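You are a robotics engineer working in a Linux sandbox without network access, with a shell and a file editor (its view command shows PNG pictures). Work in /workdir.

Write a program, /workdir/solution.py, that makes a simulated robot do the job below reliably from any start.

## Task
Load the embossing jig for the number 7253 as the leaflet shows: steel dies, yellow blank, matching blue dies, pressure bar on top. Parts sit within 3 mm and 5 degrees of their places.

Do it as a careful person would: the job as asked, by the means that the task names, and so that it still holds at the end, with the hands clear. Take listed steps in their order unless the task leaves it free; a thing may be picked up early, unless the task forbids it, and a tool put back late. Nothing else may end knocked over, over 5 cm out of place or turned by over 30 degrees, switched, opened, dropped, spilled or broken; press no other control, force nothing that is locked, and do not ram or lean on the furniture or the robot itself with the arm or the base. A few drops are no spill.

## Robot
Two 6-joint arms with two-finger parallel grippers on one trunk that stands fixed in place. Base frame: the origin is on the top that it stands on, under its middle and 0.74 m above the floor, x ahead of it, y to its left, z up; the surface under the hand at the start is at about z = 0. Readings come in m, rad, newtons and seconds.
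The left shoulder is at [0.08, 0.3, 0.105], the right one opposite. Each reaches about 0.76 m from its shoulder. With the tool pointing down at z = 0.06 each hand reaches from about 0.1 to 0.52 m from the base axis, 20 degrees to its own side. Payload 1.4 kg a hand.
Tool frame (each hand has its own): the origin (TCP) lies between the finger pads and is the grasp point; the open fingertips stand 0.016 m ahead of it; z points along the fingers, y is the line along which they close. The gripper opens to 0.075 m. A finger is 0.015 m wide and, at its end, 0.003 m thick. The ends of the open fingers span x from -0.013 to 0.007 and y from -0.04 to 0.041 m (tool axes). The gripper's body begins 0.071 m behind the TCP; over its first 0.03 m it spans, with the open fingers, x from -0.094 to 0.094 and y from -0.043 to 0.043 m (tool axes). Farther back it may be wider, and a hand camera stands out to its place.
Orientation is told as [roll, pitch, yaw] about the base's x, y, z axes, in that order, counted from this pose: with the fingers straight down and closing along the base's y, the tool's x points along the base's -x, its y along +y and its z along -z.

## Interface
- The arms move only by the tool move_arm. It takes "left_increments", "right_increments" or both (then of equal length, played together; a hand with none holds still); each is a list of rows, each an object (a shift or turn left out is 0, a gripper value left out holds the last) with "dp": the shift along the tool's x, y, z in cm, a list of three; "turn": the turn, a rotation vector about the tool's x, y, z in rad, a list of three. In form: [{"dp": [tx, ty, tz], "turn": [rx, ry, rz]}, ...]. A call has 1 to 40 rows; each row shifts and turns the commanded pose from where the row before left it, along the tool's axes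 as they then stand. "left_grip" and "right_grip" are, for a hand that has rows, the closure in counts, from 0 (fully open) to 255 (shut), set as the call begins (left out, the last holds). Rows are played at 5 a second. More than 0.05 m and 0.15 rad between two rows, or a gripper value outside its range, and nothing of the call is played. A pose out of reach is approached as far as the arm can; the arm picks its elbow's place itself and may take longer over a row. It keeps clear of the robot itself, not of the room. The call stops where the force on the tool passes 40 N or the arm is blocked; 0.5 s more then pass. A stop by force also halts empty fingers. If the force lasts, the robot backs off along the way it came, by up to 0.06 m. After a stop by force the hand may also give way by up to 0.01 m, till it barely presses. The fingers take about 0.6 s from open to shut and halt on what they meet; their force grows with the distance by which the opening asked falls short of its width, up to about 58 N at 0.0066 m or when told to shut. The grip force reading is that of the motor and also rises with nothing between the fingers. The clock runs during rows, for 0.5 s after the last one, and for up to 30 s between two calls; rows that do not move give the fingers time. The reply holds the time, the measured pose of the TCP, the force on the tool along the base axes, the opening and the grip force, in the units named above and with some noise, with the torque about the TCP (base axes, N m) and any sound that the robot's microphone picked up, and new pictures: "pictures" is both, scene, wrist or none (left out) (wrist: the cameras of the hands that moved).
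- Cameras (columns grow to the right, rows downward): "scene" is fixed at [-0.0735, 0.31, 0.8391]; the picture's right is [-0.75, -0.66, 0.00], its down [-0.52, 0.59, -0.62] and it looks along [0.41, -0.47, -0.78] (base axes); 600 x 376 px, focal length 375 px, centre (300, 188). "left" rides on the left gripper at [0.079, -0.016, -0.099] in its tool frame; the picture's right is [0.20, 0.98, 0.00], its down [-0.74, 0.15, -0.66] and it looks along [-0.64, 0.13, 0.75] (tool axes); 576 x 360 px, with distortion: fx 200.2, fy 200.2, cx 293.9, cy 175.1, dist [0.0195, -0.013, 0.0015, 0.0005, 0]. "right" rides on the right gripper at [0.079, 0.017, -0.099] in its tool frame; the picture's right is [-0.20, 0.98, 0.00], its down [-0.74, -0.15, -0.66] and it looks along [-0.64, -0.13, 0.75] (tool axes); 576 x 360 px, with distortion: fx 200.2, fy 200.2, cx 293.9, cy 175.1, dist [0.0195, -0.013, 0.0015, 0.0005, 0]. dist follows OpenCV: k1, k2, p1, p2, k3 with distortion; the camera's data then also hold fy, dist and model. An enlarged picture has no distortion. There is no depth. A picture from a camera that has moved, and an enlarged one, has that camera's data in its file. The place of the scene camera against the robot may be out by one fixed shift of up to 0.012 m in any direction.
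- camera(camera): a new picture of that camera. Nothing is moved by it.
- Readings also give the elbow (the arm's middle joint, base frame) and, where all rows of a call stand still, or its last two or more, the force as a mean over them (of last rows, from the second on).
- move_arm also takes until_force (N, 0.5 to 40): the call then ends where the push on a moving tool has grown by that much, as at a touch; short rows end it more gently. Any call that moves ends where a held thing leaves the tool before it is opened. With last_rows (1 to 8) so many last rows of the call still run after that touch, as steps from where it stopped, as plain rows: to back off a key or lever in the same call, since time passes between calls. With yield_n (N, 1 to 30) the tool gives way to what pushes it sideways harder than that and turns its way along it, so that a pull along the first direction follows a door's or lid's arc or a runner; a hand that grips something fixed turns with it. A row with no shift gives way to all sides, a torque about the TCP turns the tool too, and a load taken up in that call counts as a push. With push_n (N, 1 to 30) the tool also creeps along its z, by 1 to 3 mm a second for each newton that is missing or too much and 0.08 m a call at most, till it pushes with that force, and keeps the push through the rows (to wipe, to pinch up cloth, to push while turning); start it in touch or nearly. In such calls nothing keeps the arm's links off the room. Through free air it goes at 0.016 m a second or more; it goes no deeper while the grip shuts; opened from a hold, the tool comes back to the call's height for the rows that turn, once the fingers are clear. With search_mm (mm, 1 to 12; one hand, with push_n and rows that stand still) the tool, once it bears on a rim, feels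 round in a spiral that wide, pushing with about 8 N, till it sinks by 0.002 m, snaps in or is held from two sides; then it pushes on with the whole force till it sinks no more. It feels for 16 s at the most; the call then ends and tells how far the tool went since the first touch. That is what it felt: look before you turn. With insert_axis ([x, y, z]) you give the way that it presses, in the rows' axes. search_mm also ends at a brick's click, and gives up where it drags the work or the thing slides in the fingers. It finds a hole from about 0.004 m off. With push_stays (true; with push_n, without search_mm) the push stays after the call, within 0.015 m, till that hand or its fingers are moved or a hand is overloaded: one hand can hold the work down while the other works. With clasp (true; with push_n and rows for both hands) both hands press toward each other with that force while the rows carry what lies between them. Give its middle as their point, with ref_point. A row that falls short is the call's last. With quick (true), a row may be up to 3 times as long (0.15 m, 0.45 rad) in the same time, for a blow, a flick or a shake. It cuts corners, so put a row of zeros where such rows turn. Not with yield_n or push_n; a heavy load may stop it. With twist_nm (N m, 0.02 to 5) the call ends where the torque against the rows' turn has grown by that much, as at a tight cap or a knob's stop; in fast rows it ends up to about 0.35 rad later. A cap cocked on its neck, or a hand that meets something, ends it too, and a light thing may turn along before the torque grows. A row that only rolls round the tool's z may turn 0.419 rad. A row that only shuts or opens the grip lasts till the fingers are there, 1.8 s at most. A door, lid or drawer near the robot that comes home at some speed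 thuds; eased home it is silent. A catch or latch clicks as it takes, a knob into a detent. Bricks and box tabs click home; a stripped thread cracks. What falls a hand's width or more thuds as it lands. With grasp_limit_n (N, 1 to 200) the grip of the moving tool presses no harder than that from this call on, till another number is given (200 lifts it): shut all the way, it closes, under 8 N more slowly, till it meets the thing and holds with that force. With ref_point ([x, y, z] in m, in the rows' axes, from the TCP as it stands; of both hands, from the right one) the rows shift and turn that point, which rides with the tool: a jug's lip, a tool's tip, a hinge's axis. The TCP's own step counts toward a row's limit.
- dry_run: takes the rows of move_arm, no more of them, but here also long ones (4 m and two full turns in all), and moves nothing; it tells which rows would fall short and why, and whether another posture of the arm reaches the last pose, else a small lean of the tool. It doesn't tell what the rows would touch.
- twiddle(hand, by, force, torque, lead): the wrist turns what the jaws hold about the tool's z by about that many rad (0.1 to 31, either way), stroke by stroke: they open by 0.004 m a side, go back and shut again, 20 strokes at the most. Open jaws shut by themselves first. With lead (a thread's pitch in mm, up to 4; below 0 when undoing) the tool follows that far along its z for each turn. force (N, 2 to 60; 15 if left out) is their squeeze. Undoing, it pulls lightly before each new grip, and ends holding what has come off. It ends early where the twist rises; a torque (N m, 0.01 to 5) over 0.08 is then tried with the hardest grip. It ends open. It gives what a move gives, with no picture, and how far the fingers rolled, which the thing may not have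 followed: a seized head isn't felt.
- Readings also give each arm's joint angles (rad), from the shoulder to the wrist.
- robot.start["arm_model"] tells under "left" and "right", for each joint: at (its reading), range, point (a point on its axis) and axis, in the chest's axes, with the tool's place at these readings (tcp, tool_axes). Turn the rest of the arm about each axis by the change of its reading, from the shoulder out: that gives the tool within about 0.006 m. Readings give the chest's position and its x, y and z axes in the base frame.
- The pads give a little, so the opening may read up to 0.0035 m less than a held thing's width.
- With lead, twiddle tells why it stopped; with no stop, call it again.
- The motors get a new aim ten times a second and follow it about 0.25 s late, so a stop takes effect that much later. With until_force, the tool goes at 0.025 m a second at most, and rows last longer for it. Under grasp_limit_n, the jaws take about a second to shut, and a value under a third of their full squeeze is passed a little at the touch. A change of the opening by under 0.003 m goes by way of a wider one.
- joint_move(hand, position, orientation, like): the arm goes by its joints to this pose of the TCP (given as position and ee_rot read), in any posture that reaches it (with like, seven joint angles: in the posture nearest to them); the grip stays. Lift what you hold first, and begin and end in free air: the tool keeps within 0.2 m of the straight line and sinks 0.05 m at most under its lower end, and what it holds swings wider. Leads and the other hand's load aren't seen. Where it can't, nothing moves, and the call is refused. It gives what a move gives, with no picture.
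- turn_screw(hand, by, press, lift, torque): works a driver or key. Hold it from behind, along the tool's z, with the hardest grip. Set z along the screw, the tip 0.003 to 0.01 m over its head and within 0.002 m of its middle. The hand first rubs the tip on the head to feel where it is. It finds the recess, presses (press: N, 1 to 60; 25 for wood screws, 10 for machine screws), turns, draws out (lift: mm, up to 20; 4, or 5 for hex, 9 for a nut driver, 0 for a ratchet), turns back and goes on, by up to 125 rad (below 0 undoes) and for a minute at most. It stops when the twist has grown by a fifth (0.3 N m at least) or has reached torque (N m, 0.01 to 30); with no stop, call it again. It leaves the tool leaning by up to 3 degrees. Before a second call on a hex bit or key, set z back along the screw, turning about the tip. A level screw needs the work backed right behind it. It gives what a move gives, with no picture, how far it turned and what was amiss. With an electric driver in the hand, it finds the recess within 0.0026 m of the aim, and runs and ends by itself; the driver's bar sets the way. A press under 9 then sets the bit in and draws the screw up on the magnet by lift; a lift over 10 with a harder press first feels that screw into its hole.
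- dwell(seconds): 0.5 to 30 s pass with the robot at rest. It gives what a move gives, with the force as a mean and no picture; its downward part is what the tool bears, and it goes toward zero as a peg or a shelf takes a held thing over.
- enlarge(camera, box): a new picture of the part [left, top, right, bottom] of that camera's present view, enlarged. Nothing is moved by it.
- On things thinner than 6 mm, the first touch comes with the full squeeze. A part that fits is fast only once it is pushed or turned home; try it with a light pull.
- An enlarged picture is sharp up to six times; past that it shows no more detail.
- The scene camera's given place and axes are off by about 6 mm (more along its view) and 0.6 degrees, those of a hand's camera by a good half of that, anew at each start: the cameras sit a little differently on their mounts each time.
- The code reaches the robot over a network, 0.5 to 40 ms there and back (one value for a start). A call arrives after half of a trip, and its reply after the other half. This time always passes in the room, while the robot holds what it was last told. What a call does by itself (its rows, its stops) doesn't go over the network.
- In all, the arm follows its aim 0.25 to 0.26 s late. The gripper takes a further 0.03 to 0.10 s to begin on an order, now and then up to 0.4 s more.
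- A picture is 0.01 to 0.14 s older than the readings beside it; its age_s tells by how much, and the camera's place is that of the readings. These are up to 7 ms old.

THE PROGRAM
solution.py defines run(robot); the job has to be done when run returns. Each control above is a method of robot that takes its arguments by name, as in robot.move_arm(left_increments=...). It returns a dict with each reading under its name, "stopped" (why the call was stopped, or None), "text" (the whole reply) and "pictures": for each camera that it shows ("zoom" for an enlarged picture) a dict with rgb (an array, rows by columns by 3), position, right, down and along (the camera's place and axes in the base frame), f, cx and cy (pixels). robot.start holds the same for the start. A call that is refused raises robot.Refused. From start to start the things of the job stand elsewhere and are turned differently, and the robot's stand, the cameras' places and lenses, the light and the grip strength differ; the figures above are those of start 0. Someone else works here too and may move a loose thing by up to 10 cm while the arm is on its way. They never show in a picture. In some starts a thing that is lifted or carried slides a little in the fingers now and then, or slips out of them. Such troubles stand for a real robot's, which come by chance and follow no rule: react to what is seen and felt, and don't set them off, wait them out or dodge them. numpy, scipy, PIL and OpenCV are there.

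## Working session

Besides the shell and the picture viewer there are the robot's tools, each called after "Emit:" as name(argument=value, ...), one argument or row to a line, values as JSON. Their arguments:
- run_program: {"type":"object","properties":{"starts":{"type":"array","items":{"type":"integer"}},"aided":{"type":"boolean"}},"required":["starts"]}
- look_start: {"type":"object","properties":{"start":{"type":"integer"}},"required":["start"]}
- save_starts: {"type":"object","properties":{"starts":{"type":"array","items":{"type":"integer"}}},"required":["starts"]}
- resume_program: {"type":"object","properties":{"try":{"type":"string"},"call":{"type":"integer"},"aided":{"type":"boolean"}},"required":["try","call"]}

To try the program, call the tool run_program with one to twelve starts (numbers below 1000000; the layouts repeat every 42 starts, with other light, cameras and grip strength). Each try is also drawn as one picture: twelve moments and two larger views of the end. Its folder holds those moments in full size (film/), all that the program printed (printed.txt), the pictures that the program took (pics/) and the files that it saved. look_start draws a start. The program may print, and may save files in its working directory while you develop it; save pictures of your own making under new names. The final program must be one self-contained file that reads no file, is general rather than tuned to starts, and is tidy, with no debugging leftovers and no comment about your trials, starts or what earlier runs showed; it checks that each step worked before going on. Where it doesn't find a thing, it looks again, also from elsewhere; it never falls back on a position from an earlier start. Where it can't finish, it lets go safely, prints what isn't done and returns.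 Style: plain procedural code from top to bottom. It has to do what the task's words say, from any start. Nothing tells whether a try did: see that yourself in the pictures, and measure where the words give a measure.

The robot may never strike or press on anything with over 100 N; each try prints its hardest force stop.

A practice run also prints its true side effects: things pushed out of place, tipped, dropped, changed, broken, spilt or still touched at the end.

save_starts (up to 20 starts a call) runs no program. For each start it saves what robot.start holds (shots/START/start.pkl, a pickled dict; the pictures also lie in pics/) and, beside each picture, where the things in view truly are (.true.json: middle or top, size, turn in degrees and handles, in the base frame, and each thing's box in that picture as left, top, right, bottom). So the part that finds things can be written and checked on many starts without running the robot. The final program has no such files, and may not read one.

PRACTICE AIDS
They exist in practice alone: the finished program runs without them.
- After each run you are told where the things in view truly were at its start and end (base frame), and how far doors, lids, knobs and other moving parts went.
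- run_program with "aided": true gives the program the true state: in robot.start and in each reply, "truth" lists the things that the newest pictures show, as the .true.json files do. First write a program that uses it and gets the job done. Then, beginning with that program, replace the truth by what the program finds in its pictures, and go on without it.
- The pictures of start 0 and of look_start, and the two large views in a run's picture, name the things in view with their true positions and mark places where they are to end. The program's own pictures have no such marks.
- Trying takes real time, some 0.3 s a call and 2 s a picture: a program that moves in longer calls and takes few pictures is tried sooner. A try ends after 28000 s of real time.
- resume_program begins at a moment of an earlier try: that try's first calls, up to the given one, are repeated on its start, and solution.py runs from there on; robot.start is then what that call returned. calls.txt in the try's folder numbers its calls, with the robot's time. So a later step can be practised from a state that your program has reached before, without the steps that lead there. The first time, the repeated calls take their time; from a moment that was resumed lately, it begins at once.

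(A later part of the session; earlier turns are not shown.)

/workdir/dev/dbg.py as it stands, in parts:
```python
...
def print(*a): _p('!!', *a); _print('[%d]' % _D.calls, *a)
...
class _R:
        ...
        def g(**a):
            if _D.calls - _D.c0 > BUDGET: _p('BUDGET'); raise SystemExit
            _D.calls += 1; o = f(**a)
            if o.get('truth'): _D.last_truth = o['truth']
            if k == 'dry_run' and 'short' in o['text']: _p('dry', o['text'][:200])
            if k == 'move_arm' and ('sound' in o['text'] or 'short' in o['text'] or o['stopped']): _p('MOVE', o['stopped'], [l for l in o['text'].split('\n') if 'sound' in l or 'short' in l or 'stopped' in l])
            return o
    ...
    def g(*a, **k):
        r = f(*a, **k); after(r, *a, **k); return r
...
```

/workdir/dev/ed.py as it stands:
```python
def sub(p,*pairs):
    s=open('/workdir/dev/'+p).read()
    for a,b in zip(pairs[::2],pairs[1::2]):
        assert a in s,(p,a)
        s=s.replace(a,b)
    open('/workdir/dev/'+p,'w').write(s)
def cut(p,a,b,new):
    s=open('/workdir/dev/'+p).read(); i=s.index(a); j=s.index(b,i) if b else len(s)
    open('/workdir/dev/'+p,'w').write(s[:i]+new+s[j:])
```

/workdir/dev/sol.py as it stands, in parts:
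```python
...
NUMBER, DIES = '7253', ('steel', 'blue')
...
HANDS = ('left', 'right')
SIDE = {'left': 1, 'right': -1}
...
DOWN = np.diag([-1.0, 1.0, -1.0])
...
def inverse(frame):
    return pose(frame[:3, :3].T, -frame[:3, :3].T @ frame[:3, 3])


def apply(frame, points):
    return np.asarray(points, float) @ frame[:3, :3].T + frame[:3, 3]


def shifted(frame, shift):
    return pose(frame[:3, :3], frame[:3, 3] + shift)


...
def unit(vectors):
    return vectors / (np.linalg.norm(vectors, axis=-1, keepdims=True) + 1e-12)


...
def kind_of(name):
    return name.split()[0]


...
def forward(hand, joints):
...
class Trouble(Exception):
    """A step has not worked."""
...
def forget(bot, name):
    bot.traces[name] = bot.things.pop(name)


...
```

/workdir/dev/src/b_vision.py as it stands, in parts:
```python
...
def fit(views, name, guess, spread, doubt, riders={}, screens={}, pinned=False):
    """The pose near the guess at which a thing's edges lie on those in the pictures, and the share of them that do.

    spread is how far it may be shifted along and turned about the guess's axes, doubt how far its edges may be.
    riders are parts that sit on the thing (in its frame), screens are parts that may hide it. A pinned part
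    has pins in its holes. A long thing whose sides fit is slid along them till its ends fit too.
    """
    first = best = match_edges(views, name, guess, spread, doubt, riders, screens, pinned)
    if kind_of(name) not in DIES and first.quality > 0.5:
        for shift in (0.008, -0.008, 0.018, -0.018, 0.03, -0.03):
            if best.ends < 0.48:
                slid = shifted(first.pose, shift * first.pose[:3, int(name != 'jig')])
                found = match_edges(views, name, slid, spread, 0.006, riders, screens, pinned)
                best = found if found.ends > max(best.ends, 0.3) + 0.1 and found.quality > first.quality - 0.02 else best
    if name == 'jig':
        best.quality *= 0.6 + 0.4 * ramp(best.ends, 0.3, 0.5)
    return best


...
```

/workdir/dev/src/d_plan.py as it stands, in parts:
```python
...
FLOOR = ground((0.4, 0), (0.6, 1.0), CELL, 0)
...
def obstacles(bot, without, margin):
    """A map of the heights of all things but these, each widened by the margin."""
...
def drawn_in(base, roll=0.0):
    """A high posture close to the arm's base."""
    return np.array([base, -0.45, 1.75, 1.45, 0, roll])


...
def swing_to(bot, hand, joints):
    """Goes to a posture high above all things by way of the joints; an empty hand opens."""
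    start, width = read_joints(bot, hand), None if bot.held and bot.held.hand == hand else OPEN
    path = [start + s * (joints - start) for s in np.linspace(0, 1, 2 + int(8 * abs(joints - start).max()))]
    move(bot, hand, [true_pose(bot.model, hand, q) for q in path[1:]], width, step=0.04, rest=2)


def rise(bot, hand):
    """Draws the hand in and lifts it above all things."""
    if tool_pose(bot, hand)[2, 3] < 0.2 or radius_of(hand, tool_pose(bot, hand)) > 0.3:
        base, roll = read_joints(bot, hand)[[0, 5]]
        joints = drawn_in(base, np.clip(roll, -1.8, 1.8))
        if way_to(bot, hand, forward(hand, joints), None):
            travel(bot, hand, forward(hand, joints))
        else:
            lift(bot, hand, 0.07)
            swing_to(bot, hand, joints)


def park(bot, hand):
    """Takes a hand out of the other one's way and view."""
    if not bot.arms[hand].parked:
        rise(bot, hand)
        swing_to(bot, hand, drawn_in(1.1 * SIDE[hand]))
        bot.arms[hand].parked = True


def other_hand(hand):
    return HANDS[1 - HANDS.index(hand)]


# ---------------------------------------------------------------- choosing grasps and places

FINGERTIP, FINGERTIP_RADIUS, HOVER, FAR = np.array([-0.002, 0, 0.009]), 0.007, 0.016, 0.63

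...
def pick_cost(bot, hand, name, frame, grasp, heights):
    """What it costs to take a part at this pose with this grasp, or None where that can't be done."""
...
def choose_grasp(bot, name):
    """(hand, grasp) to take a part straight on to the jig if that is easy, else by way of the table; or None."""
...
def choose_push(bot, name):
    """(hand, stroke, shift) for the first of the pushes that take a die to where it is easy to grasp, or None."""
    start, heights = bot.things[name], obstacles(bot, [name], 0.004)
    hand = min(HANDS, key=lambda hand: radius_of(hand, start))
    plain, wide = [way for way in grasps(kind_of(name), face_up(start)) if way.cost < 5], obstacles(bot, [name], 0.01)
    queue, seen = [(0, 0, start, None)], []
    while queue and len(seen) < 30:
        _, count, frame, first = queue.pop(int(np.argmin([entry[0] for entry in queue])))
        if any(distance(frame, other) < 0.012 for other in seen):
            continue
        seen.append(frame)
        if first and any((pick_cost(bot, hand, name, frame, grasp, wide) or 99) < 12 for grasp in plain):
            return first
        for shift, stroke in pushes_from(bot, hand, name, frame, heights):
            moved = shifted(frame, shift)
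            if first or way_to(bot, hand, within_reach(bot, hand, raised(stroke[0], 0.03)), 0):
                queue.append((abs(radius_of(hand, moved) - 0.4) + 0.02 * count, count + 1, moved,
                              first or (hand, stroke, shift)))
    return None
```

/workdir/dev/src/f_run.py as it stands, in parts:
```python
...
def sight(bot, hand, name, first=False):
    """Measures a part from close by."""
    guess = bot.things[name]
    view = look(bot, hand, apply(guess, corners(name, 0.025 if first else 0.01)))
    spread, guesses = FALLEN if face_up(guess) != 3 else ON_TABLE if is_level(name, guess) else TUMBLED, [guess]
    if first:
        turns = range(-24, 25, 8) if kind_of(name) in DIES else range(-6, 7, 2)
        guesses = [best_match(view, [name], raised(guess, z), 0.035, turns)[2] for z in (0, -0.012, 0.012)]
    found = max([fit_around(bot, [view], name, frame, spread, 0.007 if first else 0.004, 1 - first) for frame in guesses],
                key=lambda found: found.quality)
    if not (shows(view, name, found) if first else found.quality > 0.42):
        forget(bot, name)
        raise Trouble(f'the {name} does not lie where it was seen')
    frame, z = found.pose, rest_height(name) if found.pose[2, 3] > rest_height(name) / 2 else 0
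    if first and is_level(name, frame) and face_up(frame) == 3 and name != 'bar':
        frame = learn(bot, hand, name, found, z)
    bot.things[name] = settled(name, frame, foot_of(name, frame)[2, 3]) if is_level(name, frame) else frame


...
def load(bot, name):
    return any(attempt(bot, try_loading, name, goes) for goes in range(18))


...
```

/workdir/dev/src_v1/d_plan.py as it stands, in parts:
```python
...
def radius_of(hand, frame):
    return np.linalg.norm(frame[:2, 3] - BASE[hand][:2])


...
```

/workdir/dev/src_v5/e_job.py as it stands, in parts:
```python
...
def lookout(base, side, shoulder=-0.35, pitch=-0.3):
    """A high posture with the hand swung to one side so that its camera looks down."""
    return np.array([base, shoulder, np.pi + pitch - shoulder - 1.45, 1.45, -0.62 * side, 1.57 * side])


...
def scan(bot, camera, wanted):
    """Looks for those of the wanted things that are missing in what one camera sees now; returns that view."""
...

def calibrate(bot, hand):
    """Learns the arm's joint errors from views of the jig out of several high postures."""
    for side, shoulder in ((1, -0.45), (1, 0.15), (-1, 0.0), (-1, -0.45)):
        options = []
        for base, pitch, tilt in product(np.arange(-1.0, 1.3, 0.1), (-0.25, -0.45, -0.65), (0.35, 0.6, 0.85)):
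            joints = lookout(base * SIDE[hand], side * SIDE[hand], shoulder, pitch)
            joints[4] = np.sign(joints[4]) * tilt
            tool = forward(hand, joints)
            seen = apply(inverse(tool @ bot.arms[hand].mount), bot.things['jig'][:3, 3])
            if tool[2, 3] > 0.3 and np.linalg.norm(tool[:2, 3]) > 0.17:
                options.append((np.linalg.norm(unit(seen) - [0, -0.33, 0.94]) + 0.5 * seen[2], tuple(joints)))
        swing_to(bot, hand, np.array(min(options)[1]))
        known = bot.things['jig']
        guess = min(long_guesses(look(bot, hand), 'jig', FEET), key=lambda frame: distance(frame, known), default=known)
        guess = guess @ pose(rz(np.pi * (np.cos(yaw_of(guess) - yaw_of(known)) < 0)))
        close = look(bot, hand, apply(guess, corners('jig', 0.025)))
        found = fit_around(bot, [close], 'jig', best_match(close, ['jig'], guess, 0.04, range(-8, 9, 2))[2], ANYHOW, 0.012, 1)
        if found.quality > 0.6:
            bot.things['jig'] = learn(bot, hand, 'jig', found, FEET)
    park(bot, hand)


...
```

```bash
cd /workdir/dev; python3 - <<'E'
from ed import *
sub('src/b_vision.py',"if kind_of(name) not in DIES and first.quality > 0.5:","if kind_of(name) not in DIES and first.quality > 0.5 and not (pinned and name == 'bar'):")
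cut('src/e_job.py','def calibrate(bot, hand):',"        known = bot.things['jig']",'''def aim_at(bot, hand, point, side, shoulder):
    """Swings the hand to a high posture from which its camera looks at a point."""
    options = []
    for base, pitch, tilt in product(np.arange(-1.0, 1.3, 0.1), (-0.25, -0.45, -0.65), (0.35, 0.6, 0.85)):
        joints = lookout(base * SIDE[hand], side * SIDE[hand], shoulder, pitch)
        joints[4] = np.sign(joints[4]) * tilt
        tool = forward(hand, joints)
        seen = apply(inverse(tool @ bot.arms[hand].mount), point)
        if tool[2, 3] > 0.3 and np.linalg.norm(tool[:2, 3]) > 0.17:
            options.append((np.linalg.norm(unit(seen) - [0, -0.33, 0.94]) + 0.5 * seen[2], tuple(joints)))
    swing_to(bot, hand, np.array(min(options)[1]))


def look_again(bot, name, side):
    """Seeks a part anew with the nearer hand, and cuts down the room that was left to the leaflet beside it."""
    place, hand = bot.things[name][:3, 3], nearer_hand(bot.things[name])
    near = (np.linalg.norm(FLOOR - place, axis=2) < 0.2) & (FLOOR[..., 0] > 0.2)
    bot.floor[near & (0.03 < bot.floor) & (bot.floor < 0.28)] *= 0.8
    park(bot, other_hand(hand))
    rise(bot, hand)
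    aim_at(bot, hand, place, side, 0.0)
    forget(bot, name)
    scan(bot, hand, [name])


def calibrate(bot, hand):
    """Learns the arm's joint errors from views of the jig out of several high postures."""
    for side, shoulder in ((1, -0.45), (1, 0.15), (-1, 0.0), (-1, -0.45)):
        aim_at(bot, hand, bot.things['jig'][:3, 3], side, shoulder)
''')
sub('src/d_plan.py','''def other_hand(hand):
    return HANDS[1 - HANDS.index(hand)]
''','''def other_hand(hand):
    return HANDS[1 - HANDS.index(hand)]


def nearer_hand(frame):
    return min(HANDS, key=lambda hand: radius_of(hand, frame))
''',"    hand = min(HANDS, key=lambda hand: radius_of(hand, start))\n","    hand = nearer_hand(start)\n")
sub('src/f_run.py',"""            forget(bot, name)
            raise Trouble(f'no hand can""","""            look_again(bot, name, (-1) ** goes)
            raise Trouble(f'no hand can""")
sub('src/e_job.py','''            rise(bot, hand)
            for base in bases:
                swing_to(bot, hand, lookout(base * SIDE[hand], side * SIDE[hand], pitch=pitch))
                views.append(scan(bot, hand, wanted))
                if not thorough and all(name in bot.things for name in wanted):
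                    return views
''','''            rise(bot, hand)
            from_afar = {name: bot.things.pop(name) for name in wanted
                         if thorough and name in bot.things and radius_of(hand, bot.things[name]) + 0.15
                         < radius_of(other_hand(hand), bot.things[name])}
            for base in bases:
                swing_to(bot, hand, lookout(base * SIDE[hand], side * SIDE[hand], pitch=pitch))
                views.append(scan(bot, hand, wanted))
                if not thorough and all(name in bot.things for name in wanted):
                    return views
            bot.things = {**from_afar, **bot.things}
''')
E
./build.sh dbg.py opt.py; cat > z28.py <<'E'
from ld import *
import time,sol,sys
d,n=pickle.load(open(f'st_21b.pkl','rb')); bot=SimpleNamespace(**d); bot.tried=[]
bot.robot=SimpleNamespace(dry_run=lambda **k:{'text':''}); sol.park=lambda *a:None
for h in HANDS:
    T=forward(h,drawn_in(1.1*SIDE[h])); bot.arms[h].parked=True
    bot.reading[h+'_position']=T[:3,3]; bot.reading[h+'_ee_rot']=Rotation.from_matrix(T[:3,:3]@DOWN).as_euler('xyz')
name='steel 7'
for k in range(8):
    t=time.time(); r=choose_push(bot,name); t=time.time()-t; g=choose_grasp(bot,name)
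    print(name,'r%.3f'%radius_of('left',bot.things[name]),1000*bot.things[name][:2,3],'grasp',g and round(pick_cost(bot,g[0],name,bot.things[name],g[1],obstacles(bot,[name],0.004)),1), r and (100*r[1][0][:3,2],100*r[1][0][:3,0],len(r[1]),1000*r[2]),'%.1fs'%t)
    if r: bot.things[name]=shifted(bot.things[name],r[2])
    elif g: break
    else:
        near = (np.linalg.norm(FLOOR - bot.things[name][:3,3], axis=2) < 0.2) & (FLOOR[..., 0] > 0.2)
        bot.floor[near & (0.03 < bot.floor) & (bot.floor < 0.28)] *= 0.8
    if radius_of('left',bot.things[name])<0.6: break
E
python3 z28.py
```

```text
steel 7 r0.687 [740.5 207.4] grasp None None 0.6s
steel 7 r0.687 [740.5 207.4] grasp None (array([ 71.8, -13.6, -68.2]), array([-23.3, -97.1,  -5.2]), 10, array([ 0.7, 60. ,  0. ])) 1.6s
steel 7 r0.682 [741.2 267.4] grasp None (array([ 76.7,  -7.2, -63.7]), array([ 4.9, 99.7, -5.5]), 10, array([-29.4,  52.3,   0. ])) 1.3s
steel 7 r0.652 [711.8 319.7] grasp 9.2 (array([ 66.7,  -1.3, -74.5]), array([ -7.2, -99.6,  -4.7]), 10, array([-29.4,  52.3,   0. ])) 1.4s
steel 7 r0.627 [682.4 372. ] grasp 5.6 (array([ 58.9,   9.7, -80.2]), array([ 10.7, -99.3,  -4.2]), 10, array([-30.6, -51.6,   0. ])) 1.1s
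```

Emit:
run_program(
  starts=[21,25,26,28,9,13,14,18,19,22,23,24],
  aided=true,
)

```text
start 21: the program ran to its end; ended at 1637 s after 1601 calls; force stops 0; side effects: np upper is still touched; picture: runs/030_start21/film.png
truly, at the start (base frame, m): embossing jig middle [0.327, 0.209, 0.036], turned -152.0 degrees; plate blank middle [0.578, 0.203, 0.019], turned -142.0 degrees; pressure bar middle [0.408, -0.01, 0.007], turned -163.0 degrees; steel die middle [0.739, 0.216, 0.008], turned 90.0 degrees; steel die middle [0.435, 0.403, 0.008], turned -164.0 degrees; steel die middle [0.536, 0.295, 0.008], turned 102.0 degrees; steel die middle [0.686, 0.456, 0.008], turned 116.0 degrees; nylon die middle [0.075, 0.049, 0.007], turned -124.0 degrees; nylon die middle [0.145, -0.211, 0.007], turned 83.0 degrees; nylon die middle [0.208, 0.04, 0.007], turned 33.0 degrees; nylon die middle [0.1, 0.139, 0.007], turned 59.0 degrees; reflective tape roll middle [0.255, -0.339, 0.013], turned 135.0 degrees; reflective tape roll middle [0.361, -0.375, 0.013], turned 135.0 degrees; reflective tape roll middle [0.449, -0.315, 0.013], turned 135.0 degrees; reflective tape roll middle [0.269, -0.453, 0.013], turned 135.0 degrees; reflective tape roll middle [0.17, -0.41, 0.013], turned 135.0 degrees
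truly, at the end (base frame, m): embossing jig middle [0.327, 0.209, 0.036], turned -152.0 degrees; plate blank middle [0.328, 0.209, 0.037], turned -152.0 degrees; pressure bar middle [0.408, -0.01, 0.007], turned -163.0 degrees; steel die middle [0.394, 0.243, 0.029], turned -152.0 degrees; steel die middle [0.35, 0.22, 0.029], turned -153.0 degrees; steel die middle [0.306, 0.197, 0.029], turned -152.0 degrees; steel die middle [0.261, 0.174, 0.029], turned -152.0 degrees; nylon die middle [0.394, 0.243, 0.045], turned -152.0 degrees; nylon die middle [0.346, 0.224, 0.061], turned -152.0 degrees; nylon die middle [0.208, 0.04, 0.007], turned 33.0 degrees; nylon die middle [0.1, 0.139, 0.007], turned 59.0 degrees; reflective tape roll middle [0.17, -0.41, 0.013], turned 135.0 degrees; reflective tape roll middle [0.269, -0.453, 0.013], turned 135.0 degrees; wooden batten middle [0.578, 0.203, 0.009], turned -142.0 degrees; reflective tape roll middle [0.255, -0.339, 0.013], turned 135.0 degrees; reflective tape roll middle [0.361, -0.375, 0.013], turned 135.0 degrees
[85] No hand can take the steel 7 where it lies.
[434] The steel 3 does not lie where it was seen.
[826] The blue 2 does not find its way over the pins.
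[945] The blue 2 does not find its way over the pins.
[1066] The blue 2 does not find its way over the pins.
[1224] The blue 2 does not find its way over the pins.
[1342] The blue 2 does not find its way over the pins.
[1460] The blue 2 does not find its way over the pins.

start 25: the program ran to its end; ended at 834 s after 753 calls; force stops 0; side effects: none; picture: runs/030_start25/film.png
truly, at the start (base frame, m): embossing jig middle [0.345, -0.03, 0.036], turned -90.0 degrees; plate blank middle [0.517, 0.068, 0.019], turned -87.0 degrees; pressure bar middle [0.513, -0.227, 0.007], turned -106.0 degrees; steel die middle [0.463, 0.281, 0.008], turned -106.0 degrees; steel die middle [0.436, 0.079, 0.008], turned -166.0 degrees; steel die middle [0.196, 0.286, 0.008], turned 10.0 degrees; steel die middle [0.18, 0.056, 0.008], turned 176.0 degrees; nylon die middle [0.221, -0.252, 0.007], turned 139.0 degrees; nylon die middle [0.17, -0.074, 0.007], turned -115.0 degrees; nylon die middle [0.144, -0.342, 0.007], turned 8.0 degrees; nylon die middle [0.333, -0.366, 0.007], turned 37.0 degrees; reflective tape roll middle [0.61, 0.43, 0.013], turned -180.0 degrees; wooden batten middle [0.517, 0.068, 0.009], turned -87.0 degrees; reflective tape roll middle [0.62, -0.46, 0.013], turned 180.0 degrees; reflective tape roll middle [0.71, 0.38, 0.013], turned 180.0 degrees; reflective tape roll middle [0.62, 0.55, 0.013], turned -180.0 degrees
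truly, at the end (base frame, m): embossing jig middle [0.345, -0.03, 0.036], turned -90.0 degrees; plate blank middle [0.344, -0.031, 0.037], turned -90.0 degrees; pressure bar middle [0.513, -0.227, 0.007], turned -106.0 degrees; steel die middle [0.345, 0.045, 0.029], turned -90.0 degrees; steel die middle [0.345, -0.005, 0.029], turned -90.0 degrees; steel die middle [0.345, -0.055, 0.029], turned -90.0 degrees; steel die middle [0.345, -0.105, 0.029], turned -90.0 degrees; nylon die middle [0.345, 0.045, 0.045], turned -90.0 degrees; nylon die middle [0.345, -0.005, 0.045], turned -90.0 degrees; nylon die middle [0.144, -0.342, 0.007], turned 8.0 degrees; nylon die middle [0.333, -0.366, 0.007], turned 37.0 degrees; printing screen middle [0.405, 0.69, 0.01], turned -87.0 degrees
[218] The steel 5 does not lie where it was seen.
[604] The fingers have not got down beside the blue 5.
[628] The fingers have not got down beside the blue 5.
[675] The fingers have not got down beside the blue 5.
[700] The fingers have not got down beside the blue 5.
[725] The fingers have not got down beside the blue 5.
[727] The right arm has not got to its goal.
[728] The right arm has not got to its goal.
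[729] The right arm has not got to its goal.
[730] The right arm has not got to its goal.
[731] The right arm has not got to its goal.
[732] The right arm has not got to its goal.
[733] The right arm has not got to its goal.
[734] The right arm has not got to its goal.
[735] The right arm has not got to its goal.
[736] The right arm has not got to its goal.
[737] The right arm has not got to its goal.
[738] The right arm has not got to its goal.
[739] The right arm has not got to its goal.
[740] The right arm has not got to its goal.
[741] The right arm has not got to its goal.
[742] The right arm has not got to its goal.
[743] The right arm has not got to its goal.
[744] The right arm has not got to its goal.
[745] The right arm has not got to its goal.
[746] The right arm has not got to its goal.
[747] The right arm has not got to its goal.
[748] The right arm has not got to its goal.
[749] The right arm has not got to its goal.
[751] The right arm has not got to its goal.
[753] The right arm has not got to its goal.
[753] Not done: blue 5, blue 3, bar.

start 26: the program ran to its end; ended at 812 s after 706 calls; force stops 0; side effects: none; picture: runs/030_start26/film.png
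truly, at the start (base frame, m): embossing jig middle [0.298, -0.149, 0.036], turned -47.0 degrees; plate blank middle [0.346, 0.086, 0.019], turned -44.0 degrees; pressure bar middle [0.555, -0.101, 0.007], turned -34.0 degrees; steel die middle [0.12, 0.146, 0.008], turned 115.0 degrees; steel die middle [0.33, -0.03, 0.008], turned 135.0 degrees; steel die middle [0.428, -0.113, 0.008], turned -106.0 degrees; steel die middle [0.228, 0.189, 0.008], turned -48.0 degrees; nylon die middle [0.225, -0.252, 0.007], turned 29.0 degrees; nylon die middle [0.605, -0.418, 0.007], turned 61.0 degrees; nylon die middle [0.497, -0.316, 0.007], turned -112.0 degrees; nylon die middle [0.411, -0.402, 0.007], turned -137.0 degrees; reflective tape roll middle [0.304, 0.417, 0.013], turned -135.0 degrees; reflective tape roll middle [0.198, 0.382, 0.013], turned -135.0 degrees; wooden batten middle [0.346, 0.086, 0.009], turned -44.0 degrees; reflective tape roll middle [0.226, 0.509, 0.013], turned -135.0 degrees; reflective tape roll middle [0.12, 0.474, 0.013], turned -135.0 degrees
truly, at the end (base frame, m): embossing jig middle [0.298, -0.149, 0.036], turned -47.0 degrees; plate blank middle [0.298, -0.15, 0.037], turned -47.0 degrees; pressure bar middle [0.298, -0.15, 0.059], turned -46.0 degrees; steel die middle [0.246, -0.095, 0.029], turned -47.0 degrees; steel die middle [0.28, -0.131, 0.029], turned -46.0 degrees; steel die middle [0.315, -0.167, 0.029], turned -46.0 degrees; steel die middle [0.349, -0.204, 0.029], turned -47.0 degrees; nylon die middle [0.246, -0.095, 0.045], turned -46.0 degrees; nylon die middle [0.281, -0.131, 0.045], turned -46.0 degrees; nylon die middle [0.315, -0.167, 0.045], turned -47.0 degrees; nylon die middle [0.349, -0.203, 0.045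], turned -46.0 degrees; reflective tape roll middle [0.12, 0.474, 0.013], turned -135.0 degrees; reflective tape roll middle [0.193, 0.38, 0.013], turned -136.0 degrees; reflective tape roll middle [0.226, 0.509, 0.013], turned -135.0 degrees; reflective tape roll middle [0.127, 0.58, 0.013], turned -135.0 degrees; reflective tape roll middle [0.304, 0.417, 0.013], turned -135.0 degrees
[266] The steel 3 does not lie where it was seen.
[275] The steel 3 does not lie where it was seen.
[301] The fingers have not got down beside the steel 3.
[380] The blank has been moved.
[706] The jig is loaded.

start 28: the program ran to its end; ended at 664 s after 563 calls; force stops 0; side effects: none; picture: runs/030_start28/film.png
truly, at the start (base frame, m): embossing jig middle [0.22, -0.086, 0.036], turned 147.0 degrees; plate blank middle [0.53, 0.077, 0.019], turned -93.0 degrees; pressure bar middle [0.543, -0.29, 0.007], turned -88.0 degrees; steel die middle [0.317, 0.227, 0.008], turned 4.0 degrees; steel die middle [0.169, 0.168, 0.008], turned 60.0 degrees; steel die middle [0.162, 0.076, 0.008], turned -83.0 degrees; steel die middle [0.418, -0.007, 0.008], turned -27.0 degrees; nylon die middle [0.2, -0.265, 0.007], turned -84.0 degrees; nylon die middle [0.456, -0.317, 0.007], turned 101.0 degrees; nylon die middle [0.315, -0.329, 0.007], turned 19.0 degrees; nylon die middle [0.447, -0.103, 0.007], turned 12.0 degrees; reflective tape roll middle [0.61, 0.38, 0.013], turned -180.0 degrees; wooden batten middle [0.53, 0.077, 0.009], turned -93.0 degrees; reflective tape roll middle [0.62, -0.51, 0.013], turned 180.0 degrees; reflective tape roll middle [0.71, 0.33, 0.013], turned 180.0 degrees; embossing leaflet middle [0.674, -0.088, 0.133], turned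 -90.0 degrees
truly, at the end (base frame, m): embossing jig middle [0.22, -0.086, 0.036], turned 147.0 degrees; plate blank middle [0.221, -0.086, 0.037], turned -32.0 degrees; pressure bar middle [0.22, -0.085, 0.059], turned -33.0 degrees; steel die middle [0.283, -0.126, 0.029], turned 148.0 degrees; steel die middle [0.241, -0.1, 0.029], turned 147.0 degrees; steel die middle [0.199, -0.073, 0.029], turned 147.0 degrees; steel die middle [0.157, -0.046, 0.029], turned 147.0 degrees; nylon die middle [0.283, -0.126, 0.045], turned 147.0 degrees; nylon die middle [0.241, -0.099, 0.045], turned 147.0 degrees; nylon die middle [0.199, -0.073, 0.045], turned 147.0 degrees; nylon die middle [0.157, -0.046, 0.045], turned 148.0 degrees; printing screen middle [0.405, 0.64, 0.01], turned -87.0 degrees
[563] The jig is loaded.

start 9: the program ran to its end; ended at 725 s after 630 calls; force stops 0; side effects: none; picture: runs/030_start9/film.png
truly, at the start (base frame, m): embossing jig middle [0.345, -0.03, 0.036], turned -90.0 degrees; plate blank middle [0.494, 0.117, 0.019], turned -96.0 degrees; pressure bar middle [0.479, -0.361, 0.007], turned -77.0 degrees; steel die middle [0.325, 0.209, 0.008], turned 27.0 degrees; steel die middle [0.318, 0.291, 0.008], turned -103.0 degrees; steel die middle [0.455, 0.298, 0.008], turned 61.0 degrees; steel die middle [0.158, 0.039, 0.008], turned -91.0 degrees; nylon die middle [0.18, -0.433, 0.007], turned -36.0 degrees; nylon die middle [0.225, -0.043, 0.007], turned 70.0 degrees; nylon die middle [0.367, -0.325, 0.007], turned 138.0 degrees; nylon die middle [0.244, -0.272, 0.007], turned -127.0 degrees; wooden batten middle [0.494, 0.117, 0.009], turned -96.0 degrees; reflective tape roll middle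 [0.61, 0.43, 0.013], turned -180.0 degrees; reflective tape roll middle [0.62, -0.46, 0.013], turned 180.0 degrees; reflective tape roll middle [0.71, 0.38, 0.013], turned 180.0 degrees; reflective tape roll middle [0.62, 0.55, 0.013], turned -180.0 degrees
truly, at the end (base frame, m): embossing jig middle [0.345, -0.03, 0.036], turned -90.0 degrees; plate blank middle [0.344, -0.031, 0.037], turned -90.0 degrees; pressure bar middle [0.345, -0.03, 0.059], turned 90.0 degrees; steel die middle [0.345, 0.045, 0.029], turned -90.0 degrees; steel die middle [0.345, -0.005, 0.029], turned -91.0 degrees; steel die middle [0.345, -0.055, 0.029], turned -90.0 degrees; nylon die middle [0.345, 0.045, 0.045], turned -90.0 degrees; nylon die middle [0.345, -0.005, 0.045], turned -90.0 degrees; nylon die middle [0.345, -0.055, 0.045], turned -90.0 degrees; nylon die middle [0.345, -0.105, 0.045], turned -90.0 degrees; printing screen middle [0.405, 0.69, 0.01], turned -87.0 degrees
[630] The jig is loaded.

start 13: the program ran to its end; ended at 857 s after 743 calls; force stops 0; side effects: none; picture: runs/030_start13/film.png
truly, at the start (base frame, m): embossing jig middle [0.345, -0.03, 0.036], turned -90.0 degrees; plate blank middle [0.47, 0.178, 0.019], turned -73.0 degrees; pressure bar middle [0.508, -0.186, 0.007], turned 102.0 degrees; steel die middle [0.385, 0.372, 0.008], turned -74.0 degrees; steel die middle [0.23, 0.312, 0.008], turned -103.0 degrees; steel die middle [0.187, -0.034, 0.008], turned 82.0 degrees; steel die middle [0.262, 0.23, 0.008], turned 101.0 degrees; nylon die middle [0.223, -0.206, 0.007], turned -110.0 degrees; nylon die middle [0.532, -0.35, 0.007], turned 97.0 degrees; nylon die middle [0.438, -0.143, 0.007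], turned 4.0 degrees; nylon die middle [0.354, -0.317, 0.007], turned -82.0 degrees; wooden batten middle [0.47, 0.178, 0.009], turned -73.0 degrees; reflective tape roll middle [0.61, 0.43, 0.013], turned -180.0 degrees; reflective tape roll middle [0.62, -0.46, 0.013], turned 180.0 degrees; reflective tape roll middle [0.71, 0.38, 0.013], turned 180.0 degrees; reflective tape roll middle [0.62, 0.55, 0.013], turned -180.0 degrees
truly, at the end (base frame, m): embossing jig middle [0.345, -0.03, 0.036], turned -90.0 degrees; plate blank middle [0.345, -0.031, 0.037], turned -90.0 degrees; pressure bar middle [0.345, -0.03, 0.059], turned 90.0 degrees; steel die middle [0.345, 0.045, 0.029], turned -90.0 degrees; steel die middle [0.345, -0.005, 0.029], turned -90.0 degrees; steel die middle [0.345, -0.055, 0.029], turned -90.0 degrees; nylon die middle [0.345, 0.045, 0.045], turned -90.0 degrees; nylon die middle [0.345, -0.005, 0.045], turned -90.0 degrees; nylon die middle [0.345, -0.055, 0.045], turned -90.0 degrees; nylon die middle [0.345, -0.105, 0.045], turned -90.0 degrees; printing screen middle [0.405, 0.69, 0.01], turned -87.0 degrees
[267] The left arm was stopped: stopped in row 25 (left hand): the held thing left the tool; the commanded pose is now the measured one.
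[268] The steel 3 has slipped out of the fingers.
[743] The jig is loaded.

start 14: the program ran to its end; ended at 715 s after 644 calls; force stops 0; side effects: none; picture: runs/030_start14/film.png
truly, at the start (base frame, m): embossing jig middle [0.345, -0.03, 0.036], turned -90.0 degrees; plate blank middle [0.443, 0.146, 0.019], turned -86.0 degrees; pressure bar middle [0.499, -0.139, 0.007], turned -76.0 degrees; steel die middle [0.394, 0.319, 0.008], turned 121.0 degrees; steel die middle [0.185, 0.385, 0.008], turned -151.0 degrees; steel die middle [0.273, 0.195, 0.008], turned -166.0 degrees; steel die middle [0.215, 0.015, 0.008], turned 124.0 degrees; nylon die middle [0.465, -0.323, 0.007], turned -67.0 degrees; nylon die middle [0.327, -0.259, 0.007], turned -118.0 degrees; nylon die middle [0.272, -0.446, 0.007], turned 178.0 degrees; nylon die middle [0.155, -0.063, 0.007], turned -73.0 degrees; reflective tape roll middle [0.61, 0.43, 0.013], turned -180.0 degrees; reflective tape roll middle [0.62, -0.46, 0.013], turned 180.0 degrees; reflective tape roll middle [0.71, 0.38, 0.013], turned 180.0 degrees; reflective tape roll middle [0.62, 0.55, 0.013], turned -180.0 degrees; reflective tape roll middle [0.72, -0.41, 0.013], turned 180.0 degrees
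truly, at the end (base frame, m): embossing jig middle [0.345, -0.03, 0.036], turned -90.0 degrees; plate blank middle [0.345, -0.031, 0.037], turned -90.0 degrees; pressure bar middle [0.345, -0.03, 0.059], turned -90.0 degrees; steel die middle [0.345, 0.045, 0.029], turned -90.0 degrees; steel die middle [0.345, -0.005, 0.029], turned -90.0 degrees; steel die middle [0.345, -0.055, 0.029], turned -90.0 degrees; nylon die middle [0.345, 0.045, 0.045], turned -90.0 degrees; nylon die middle [0.345, -0.005, 0.045], turned -90.0 degrees; nylon die middle [0.345, -0.055, 0.045], turned -90.0 degrees; nylon die middle [0.345, -0.105, 0.045], turned -90.0 degrees; printing screen middle [0.405, 0.69, 0.01], turned -87.0 degrees
[307] The fingers have not got down beside the steel 3.
[413] The blue 7 has been moved.
[644] The jig is loaded.

start 18: the program ran to its end; ended at 637 s after 551 calls; force stops 0; side effects: none; picture: runs/030_start18/film.png
truly, at the start (base frame, m): embossing jig middle [0.328, -0.047, 0.036], turned -90.0 degrees; plate blank middle [0.486, 0.093, 0.019], turned -95.0 degrees; pressure bar middle [0.482, -0.249, 0.007], turned -93.0 degrees; steel die middle [0.383, 0.225, 0.008], turned -8.0 degrees; steel die middle [0.319, 0.386, 0.008], turned -91.0 degrees; steel die middle [0.2, 0.062, 0.008], turned 105.0 degrees; steel die middle [0.383, 0.145, 0.008], turned -85.0 degrees; nylon die middle [0.194, -0.176, 0.007], turned 49.0 degrees; nylon die middle [0.191, -0.056, 0.007], turned -154.0 degrees; nylon die middle [0.31, -0.268, 0.007], turned -97.0 degrees; nylon die middle [0.209, -0.393, 0.007], turned 95.0 degrees; wooden batten middle [0.486, 0.093, 0.009], turned -95.0 degrees; reflective tape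 roll middle [0.61, 0.43, 0.013], turned -180.0 degrees; reflective tape roll middle [0.62, -0.46, 0.013], turned 180.0 degrees; reflective tape roll middle [0.71, 0.38, 0.013], turned 180.0 degrees; reflective tape roll middle [0.62, 0.55, 0.013], turned -180.0 degrees
truly, at the end (base frame, m): embossing jig middle [0.328, -0.047, 0.036], turned -90.0 degrees; plate blank middle [0.328, -0.048, 0.037], turned -90.0 degrees; pressure bar middle [0.328, -0.047, 0.059], turned -90.0 degrees; steel die middle [0.329, 0.028, 0.029], turned -90.0 degrees; steel die middle [0.328, -0.022, 0.029], turned -90.0 degrees; steel die middle [0.328, -0.072, 0.029], turned -90.0 degrees; steel die middle [0.328, -0.122, 0.029], turned -90.0 degrees; nylon die middle [0.328, 0.028, 0.045], turned -90.0 degrees; nylon die middle [0.328, -0.022, 0.045], turned -90.0 degrees; nylon die middle [0.328, -0.072, 0.045], turned -90.0 degrees; nylon die middle [0.328, -0.122, 0.045], turned -90.0 degrees; printing screen middle [0.405, 0.69, 0.01], turned -87.0 degrees
[551] The jig is loaded.

start 19: the program ran to its end; ended at 569 s after 626 calls; force stops 0; side effects: none; picture: runs/030_start19/film.png
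truly, at the start (base frame, m): embossing jig middle [0.194, -0.215, 0.036], turned 91.0 degrees; plate blank middle [0.484, 0.05, 0.019], turned -77.0 degrees; pressure bar middle [0.332, -0.207, 0.007], turned 75.0 degrees; steel die middle [0.291, 0.016, 0.008], turned 148.0 degrees; steel die middle [0.384, 0.203, 0.008], turned -66.0 degrees; steel die middle [0.481, -0.153, 0.008], turned -179.0 degrees; steel die middle [0.221, 0.152, 0.008], turned -46.0 degrees; nylon die middle [0.186, -0.002, 0.007], turned 81.0 degrees; nylon die middle [0.421, -0.293, 0.007], turned -8.0 degrees; nylon die middle [0.198, -0.446, 0.007], turned 18.0 degrees; nylon die middle [0.38, -0.483, 0.007], turned -129.0 degrees; reflective tape roll middle [0.61, 0.33, 0.013], turned -180.0 degrees; wooden batten middle [0.484, 0.05, 0.009], turned -77.0 degrees; reflective tape roll middle [0.62, 0.45, 0.013], turned -180.0 degrees; embossing leaflet middle [0.673, -0.136, 0.133], turned -93.0 degrees; printing screen middle [0.405, 0.59, 0.01], turned -87.0 degrees
truly, at the end (base frame, m): embossing jig middle [0.194, -0.215, 0.036], turned 91.0 degrees; plate blank middle [0.484, 0.05, 0.019], turned -77.0 degrees; pressure bar middle [0.333, -0.207, 0.007], turned 75.0 degrees; steel die middle [0.203, -0.286, 0.048], turned 99.0 degrees; steel die middle [0.384, 0.203, 0.008], turned -66.0 degrees; steel die middle [0.481, -0.153, 0.008], turned -179.0 degrees; steel die middle [0.221, 0.152, 0.008], turned -46.0 degrees; nylon die middle [0.186, -0.002, 0.007], turned 81.0 degrees; nylon die middle [0.421, -0.293, 0.007], turned -8.0 degrees; nylon die middle [0.198, -0.446, 0.007], turned 18.0 degrees; nylon die middle [0.38, -0.483, 0.007], turned -129.0 degrees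; printing screen middle [0.405, 0.59, 0.01], turned -87.0 degrees
[21] The right camera has not seen its fingertips; its place is taken as given.
[129] The right arm was stopped: stopped in row 16 (right hand): the held thing left the tool; the commanded pose is now the measured one.
[130] The steel 7 has slipped out of the fingers.
[186] The steel 7 sticks on the pins.
[314] The steel 7 sticks on the pins.
[514] The steel 7 does not find its way over the pins.
[522] There is no free place for the steel 7.
[529] There is no free place for the steel 7.
[536] There is no free place for the steel 7.
[543] There is no free place for the steel 7.
[550] There is no free place for the steel 7.
[557] There is no free place for the steel 7.
[564] There is no free place for the steel 7.
[571] There is no free place for the steel 7.
[578] There is no free place for the steel 7.
[585] There is no free place for the steel 7.
[592] There is no free place for the steel 7.
[599] There is no free place for the steel 7.
[606] There is no free place for the steel 7.
[613] There is no free place for the steel 7.
[619] There is no free place for the steel 7.
[625] The right arm has not got to its goal.
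[626] The right arm has not got to its goal.
[626] Not done: steel 7, steel 2, steel 5, steel 3, blank, blue 7, blue 2, blue 5, blue 3, bar.

start 22: the program ran to its end; ended at 825 s after 703 calls; force stops 0; side effects: none; picture: runs/030_start22/film.png
truly, at the start (base frame, m): embossing jig middle [0.345, -0.03, 0.036], turned -90.0 degrees; plate blank middle [0.475, 0.155, 0.019], turned -113.0 degrees; pressure bar middle [0.47, -0.178, 0.007], turned -105.0 degrees; steel die middle [0.16, 0.033, 0.008], turned 46.0 degrees; steel die middle [0.439, 0.357, 0.008], turned -159.0 degrees; steel die middle [0.165, 0.195, 0.008], turned -152.0 degrees; steel die middle [0.31, 0.268, 0.008], turned 50.0 degrees; nylon die middle [0.203, -0.062, 0.007], turned -119.0 degrees; nylon die middle [0.409, -0.419, 0.007], turned 76.0 degrees; nylon die middle [0.191, -0.318, 0.007], turned -165.0 degrees; nylon die middle [0.351, -0.293, 0.007], turned 123.0 degrees; wooden batten middle [0.475, 0.155, 0.009], turned -113.0 degrees; reflective tape roll middle [0.61, 0.43, 0.013], turned -180.0 degrees; reflective tape roll middle [0.62, -0.46, 0.013], turned 180.0 degrees; reflective tape roll middle [0.71, 0.38, 0.013], turned 180.0 degrees; reflective tape roll middle [0.62, 0.55, 0.013], turned -180.0 degrees
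truly, at the end (base frame, m): embossing jig middle [0.345, -0.03, 0.036], turned -90.0 degrees; plate blank middle [0.346, -0.031, 0.037], turned 90.0 degrees; pressure bar middle [0.345, -0.03, 0.059], turned -90.0 degrees; steel die middle [0.345, 0.045, 0.029], turned -90.0 degrees; steel die middle [0.345, -0.005, 0.029], turned -90.0 degrees; steel die middle [0.345, -0.055, 0.029], turned -90.0 degrees; steel die middle [0.345, -0.105, 0.029], turned -90.0 degrees; nylon die middle [0.345, 0.045, 0.045], turned -90.0 degrees; nylon die middle [0.345, -0.005, 0.045], turned -90.0 degrees; nylon die middle [0.345, -0.055, 0.045], turned -90.0 degrees; nylon die middle [0.345, -0.105, 0.045], turned -90.0 degrees; printing screen middle [0.405, 0.69, 0.01], turned -87.0 degrees
[204] The left arm was stopped: stopped in row 20 (left hand): the held thing left the tool; the commanded pose is now the measured one.
[205] The steel 5 has slipped out of the fingers.
[412] The left arm was stopped: stopped in row 12 (left hand): the held thing left the tool; the commanded pose is now the measured one.
[413] The blue 7 has slipped out of the fingers.
[703] The jig is loaded.

start 23: the program ran to its end; ended at 699 s after 588 calls; force stops 0; side effects: none; picture: runs/030_start23/film.png
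truly, at the start (base frame, m): embossing jig middle [0.26, -0.004, 0.036], turned 32.0 degrees; plate blank middle [0.473, 0.13, 0.019], turned -85.0 degrees; pressure bar middle [0.449, -0.251, 0.007], turned -91.0 degrees; steel die middle [0.314, 0.182, 0.008], turned -99.0 degrees; steel die middle [0.458, 0.299, 0.008], turned -156.0 degrees; steel die middle [0.244, 0.343, 0.008], turned -82.0 degrees; steel die middle [0.282, 0.264, 0.008], turned 33.0 degrees; nylon die middle [0.269, -0.228, 0.007], turned -7.0 degrees; nylon die middle [0.202, -0.191, 0.007], turned -166.0 degrees; nylon die middle [0.548, -0.289, 0.007], turned -26.0 degrees; nylon die middle [0.364, -0.222, 0.007], turned -153.0 degrees; wooden batten middle [0.473, 0.13, 0.009], turned -85.0 degrees; reflective tape roll middle [0.61, 0.43, 0.013], turned -180.0 degrees; reflective tape roll middle [0.62, -0.46, 0.013], turned 180.0 degrees; reflective tape roll middle [0.71, 0.38, 0.013], turned 180.0 degrees; reflective tape roll middle [0.62, 0.55, 0.013], turned -180.0 degrees
truly, at the end (base frame, m): embossing jig middle [0.26, -0.004, 0.036], turned 32.0 degrees; plate blank middle [0.261, -0.004, 0.037], turned 32.0 degrees; pressure bar middle [0.26, -0.004, 0.059], turned -149.0 degrees; steel die middle [0.196, -0.043, 0.029], turned 32.0 degrees; steel die middle [0.239, -0.017, 0.029], turned 32.0 degrees; steel die middle [0.281, 0.009, 0.029], turned 32.0 degrees; steel die middle [0.324, 0.035, 0.029], turned 32.0 degrees; nylon die middle [0.196, -0.043, 0.045], turned 32.0 degrees; nylon die middle [0.238, -0.017, 0.045], turned 32.0 degrees; nylon die middle [0.281, 0.009, 0.045], turned 32.0 degrees; nylon die middle [0.324, 0.035, 0.045], turned 32.0 degrees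; printing screen middle [0.405, 0.69, 0.01], turned -87.0 degrees
[588] The jig is loaded.

start 24: the program ran to its end; ended at 808 s after 681 calls; force stops 0; side effects: none; picture: runs/030_start24/film.png
truly, at the start (base frame, m): embossing jig middle [0.345, -0.03, 0.036], turned -90.0 degrees; plate blank middle [0.466, 0.06, 0.019], turned -96.0 degrees; pressure bar middle [0.378, -0.413, 0.007], turned -65.0 degrees; steel die middle [0.23, 0.1, 0.008], turned 10.0 degrees; steel die middle [0.353, 0.185, 0.008], turned 177.0 degrees; steel die middle [0.291, 0.31, 0.008], turned 18.0 degrees; steel die middle [0.112, 0.087, 0.008], turned 175.0 degrees; nylon die middle [0.224, -0.227, 0.007], turned 77.0 degrees; nylon die middle [0.461, -0.163, 0.007], turned 129.0 degrees; nylon die middle [0.193, -0.067, 0.007], turned 6.0 degrees; nylon die middle [0.225, -0.39, 0.007], turned 140.0 degrees; wooden batten middle [0.466, 0.06, 0.009], turned -96.0 degrees; reflective tape roll middle [0.61, 0.43, 0.013], turned -180.0 degrees; reflective tape roll middle [0.62, -0.46, 0.013], turned 180.0 degrees; reflective tape roll middle [0.71, 0.38, 0.013], turned 180.0 degrees; reflective tape roll middle [0.62, 0.55, 0.013], turned -180.0 degrees
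truly, at the end (base frame, m): embossing jig middle [0.345, -0.03, 0.036], turned -90.0 degrees; plate blank middle [0.344, -0.031, 0.037], turned -90.0 degrees; pressure bar middle [0.345, -0.03, 0.059], turned 90.0 degrees; steel die middle [0.345, 0.045, 0.029], turned -90.0 degrees; steel die middle [0.345, -0.005, 0.029], turned -90.0 degrees; steel die middle [0.345, -0.055, 0.029], turned -90.0 degrees; nylon die middle [0.345, 0.045, 0.045], turned -90.0 degrees; nylon die middle [0.345, -0.005, 0.045], turned -90.0 degrees; nylon die middle [0.345, -0.055, 0.045], turned -90.0 degrees; nylon die middle [0.345, -0.105, 0.045], turned -90.0 degrees; printing screen middle [0.405, 0.69, 0.01], turned -87.0 degrees
[681] The jig is loaded.
```

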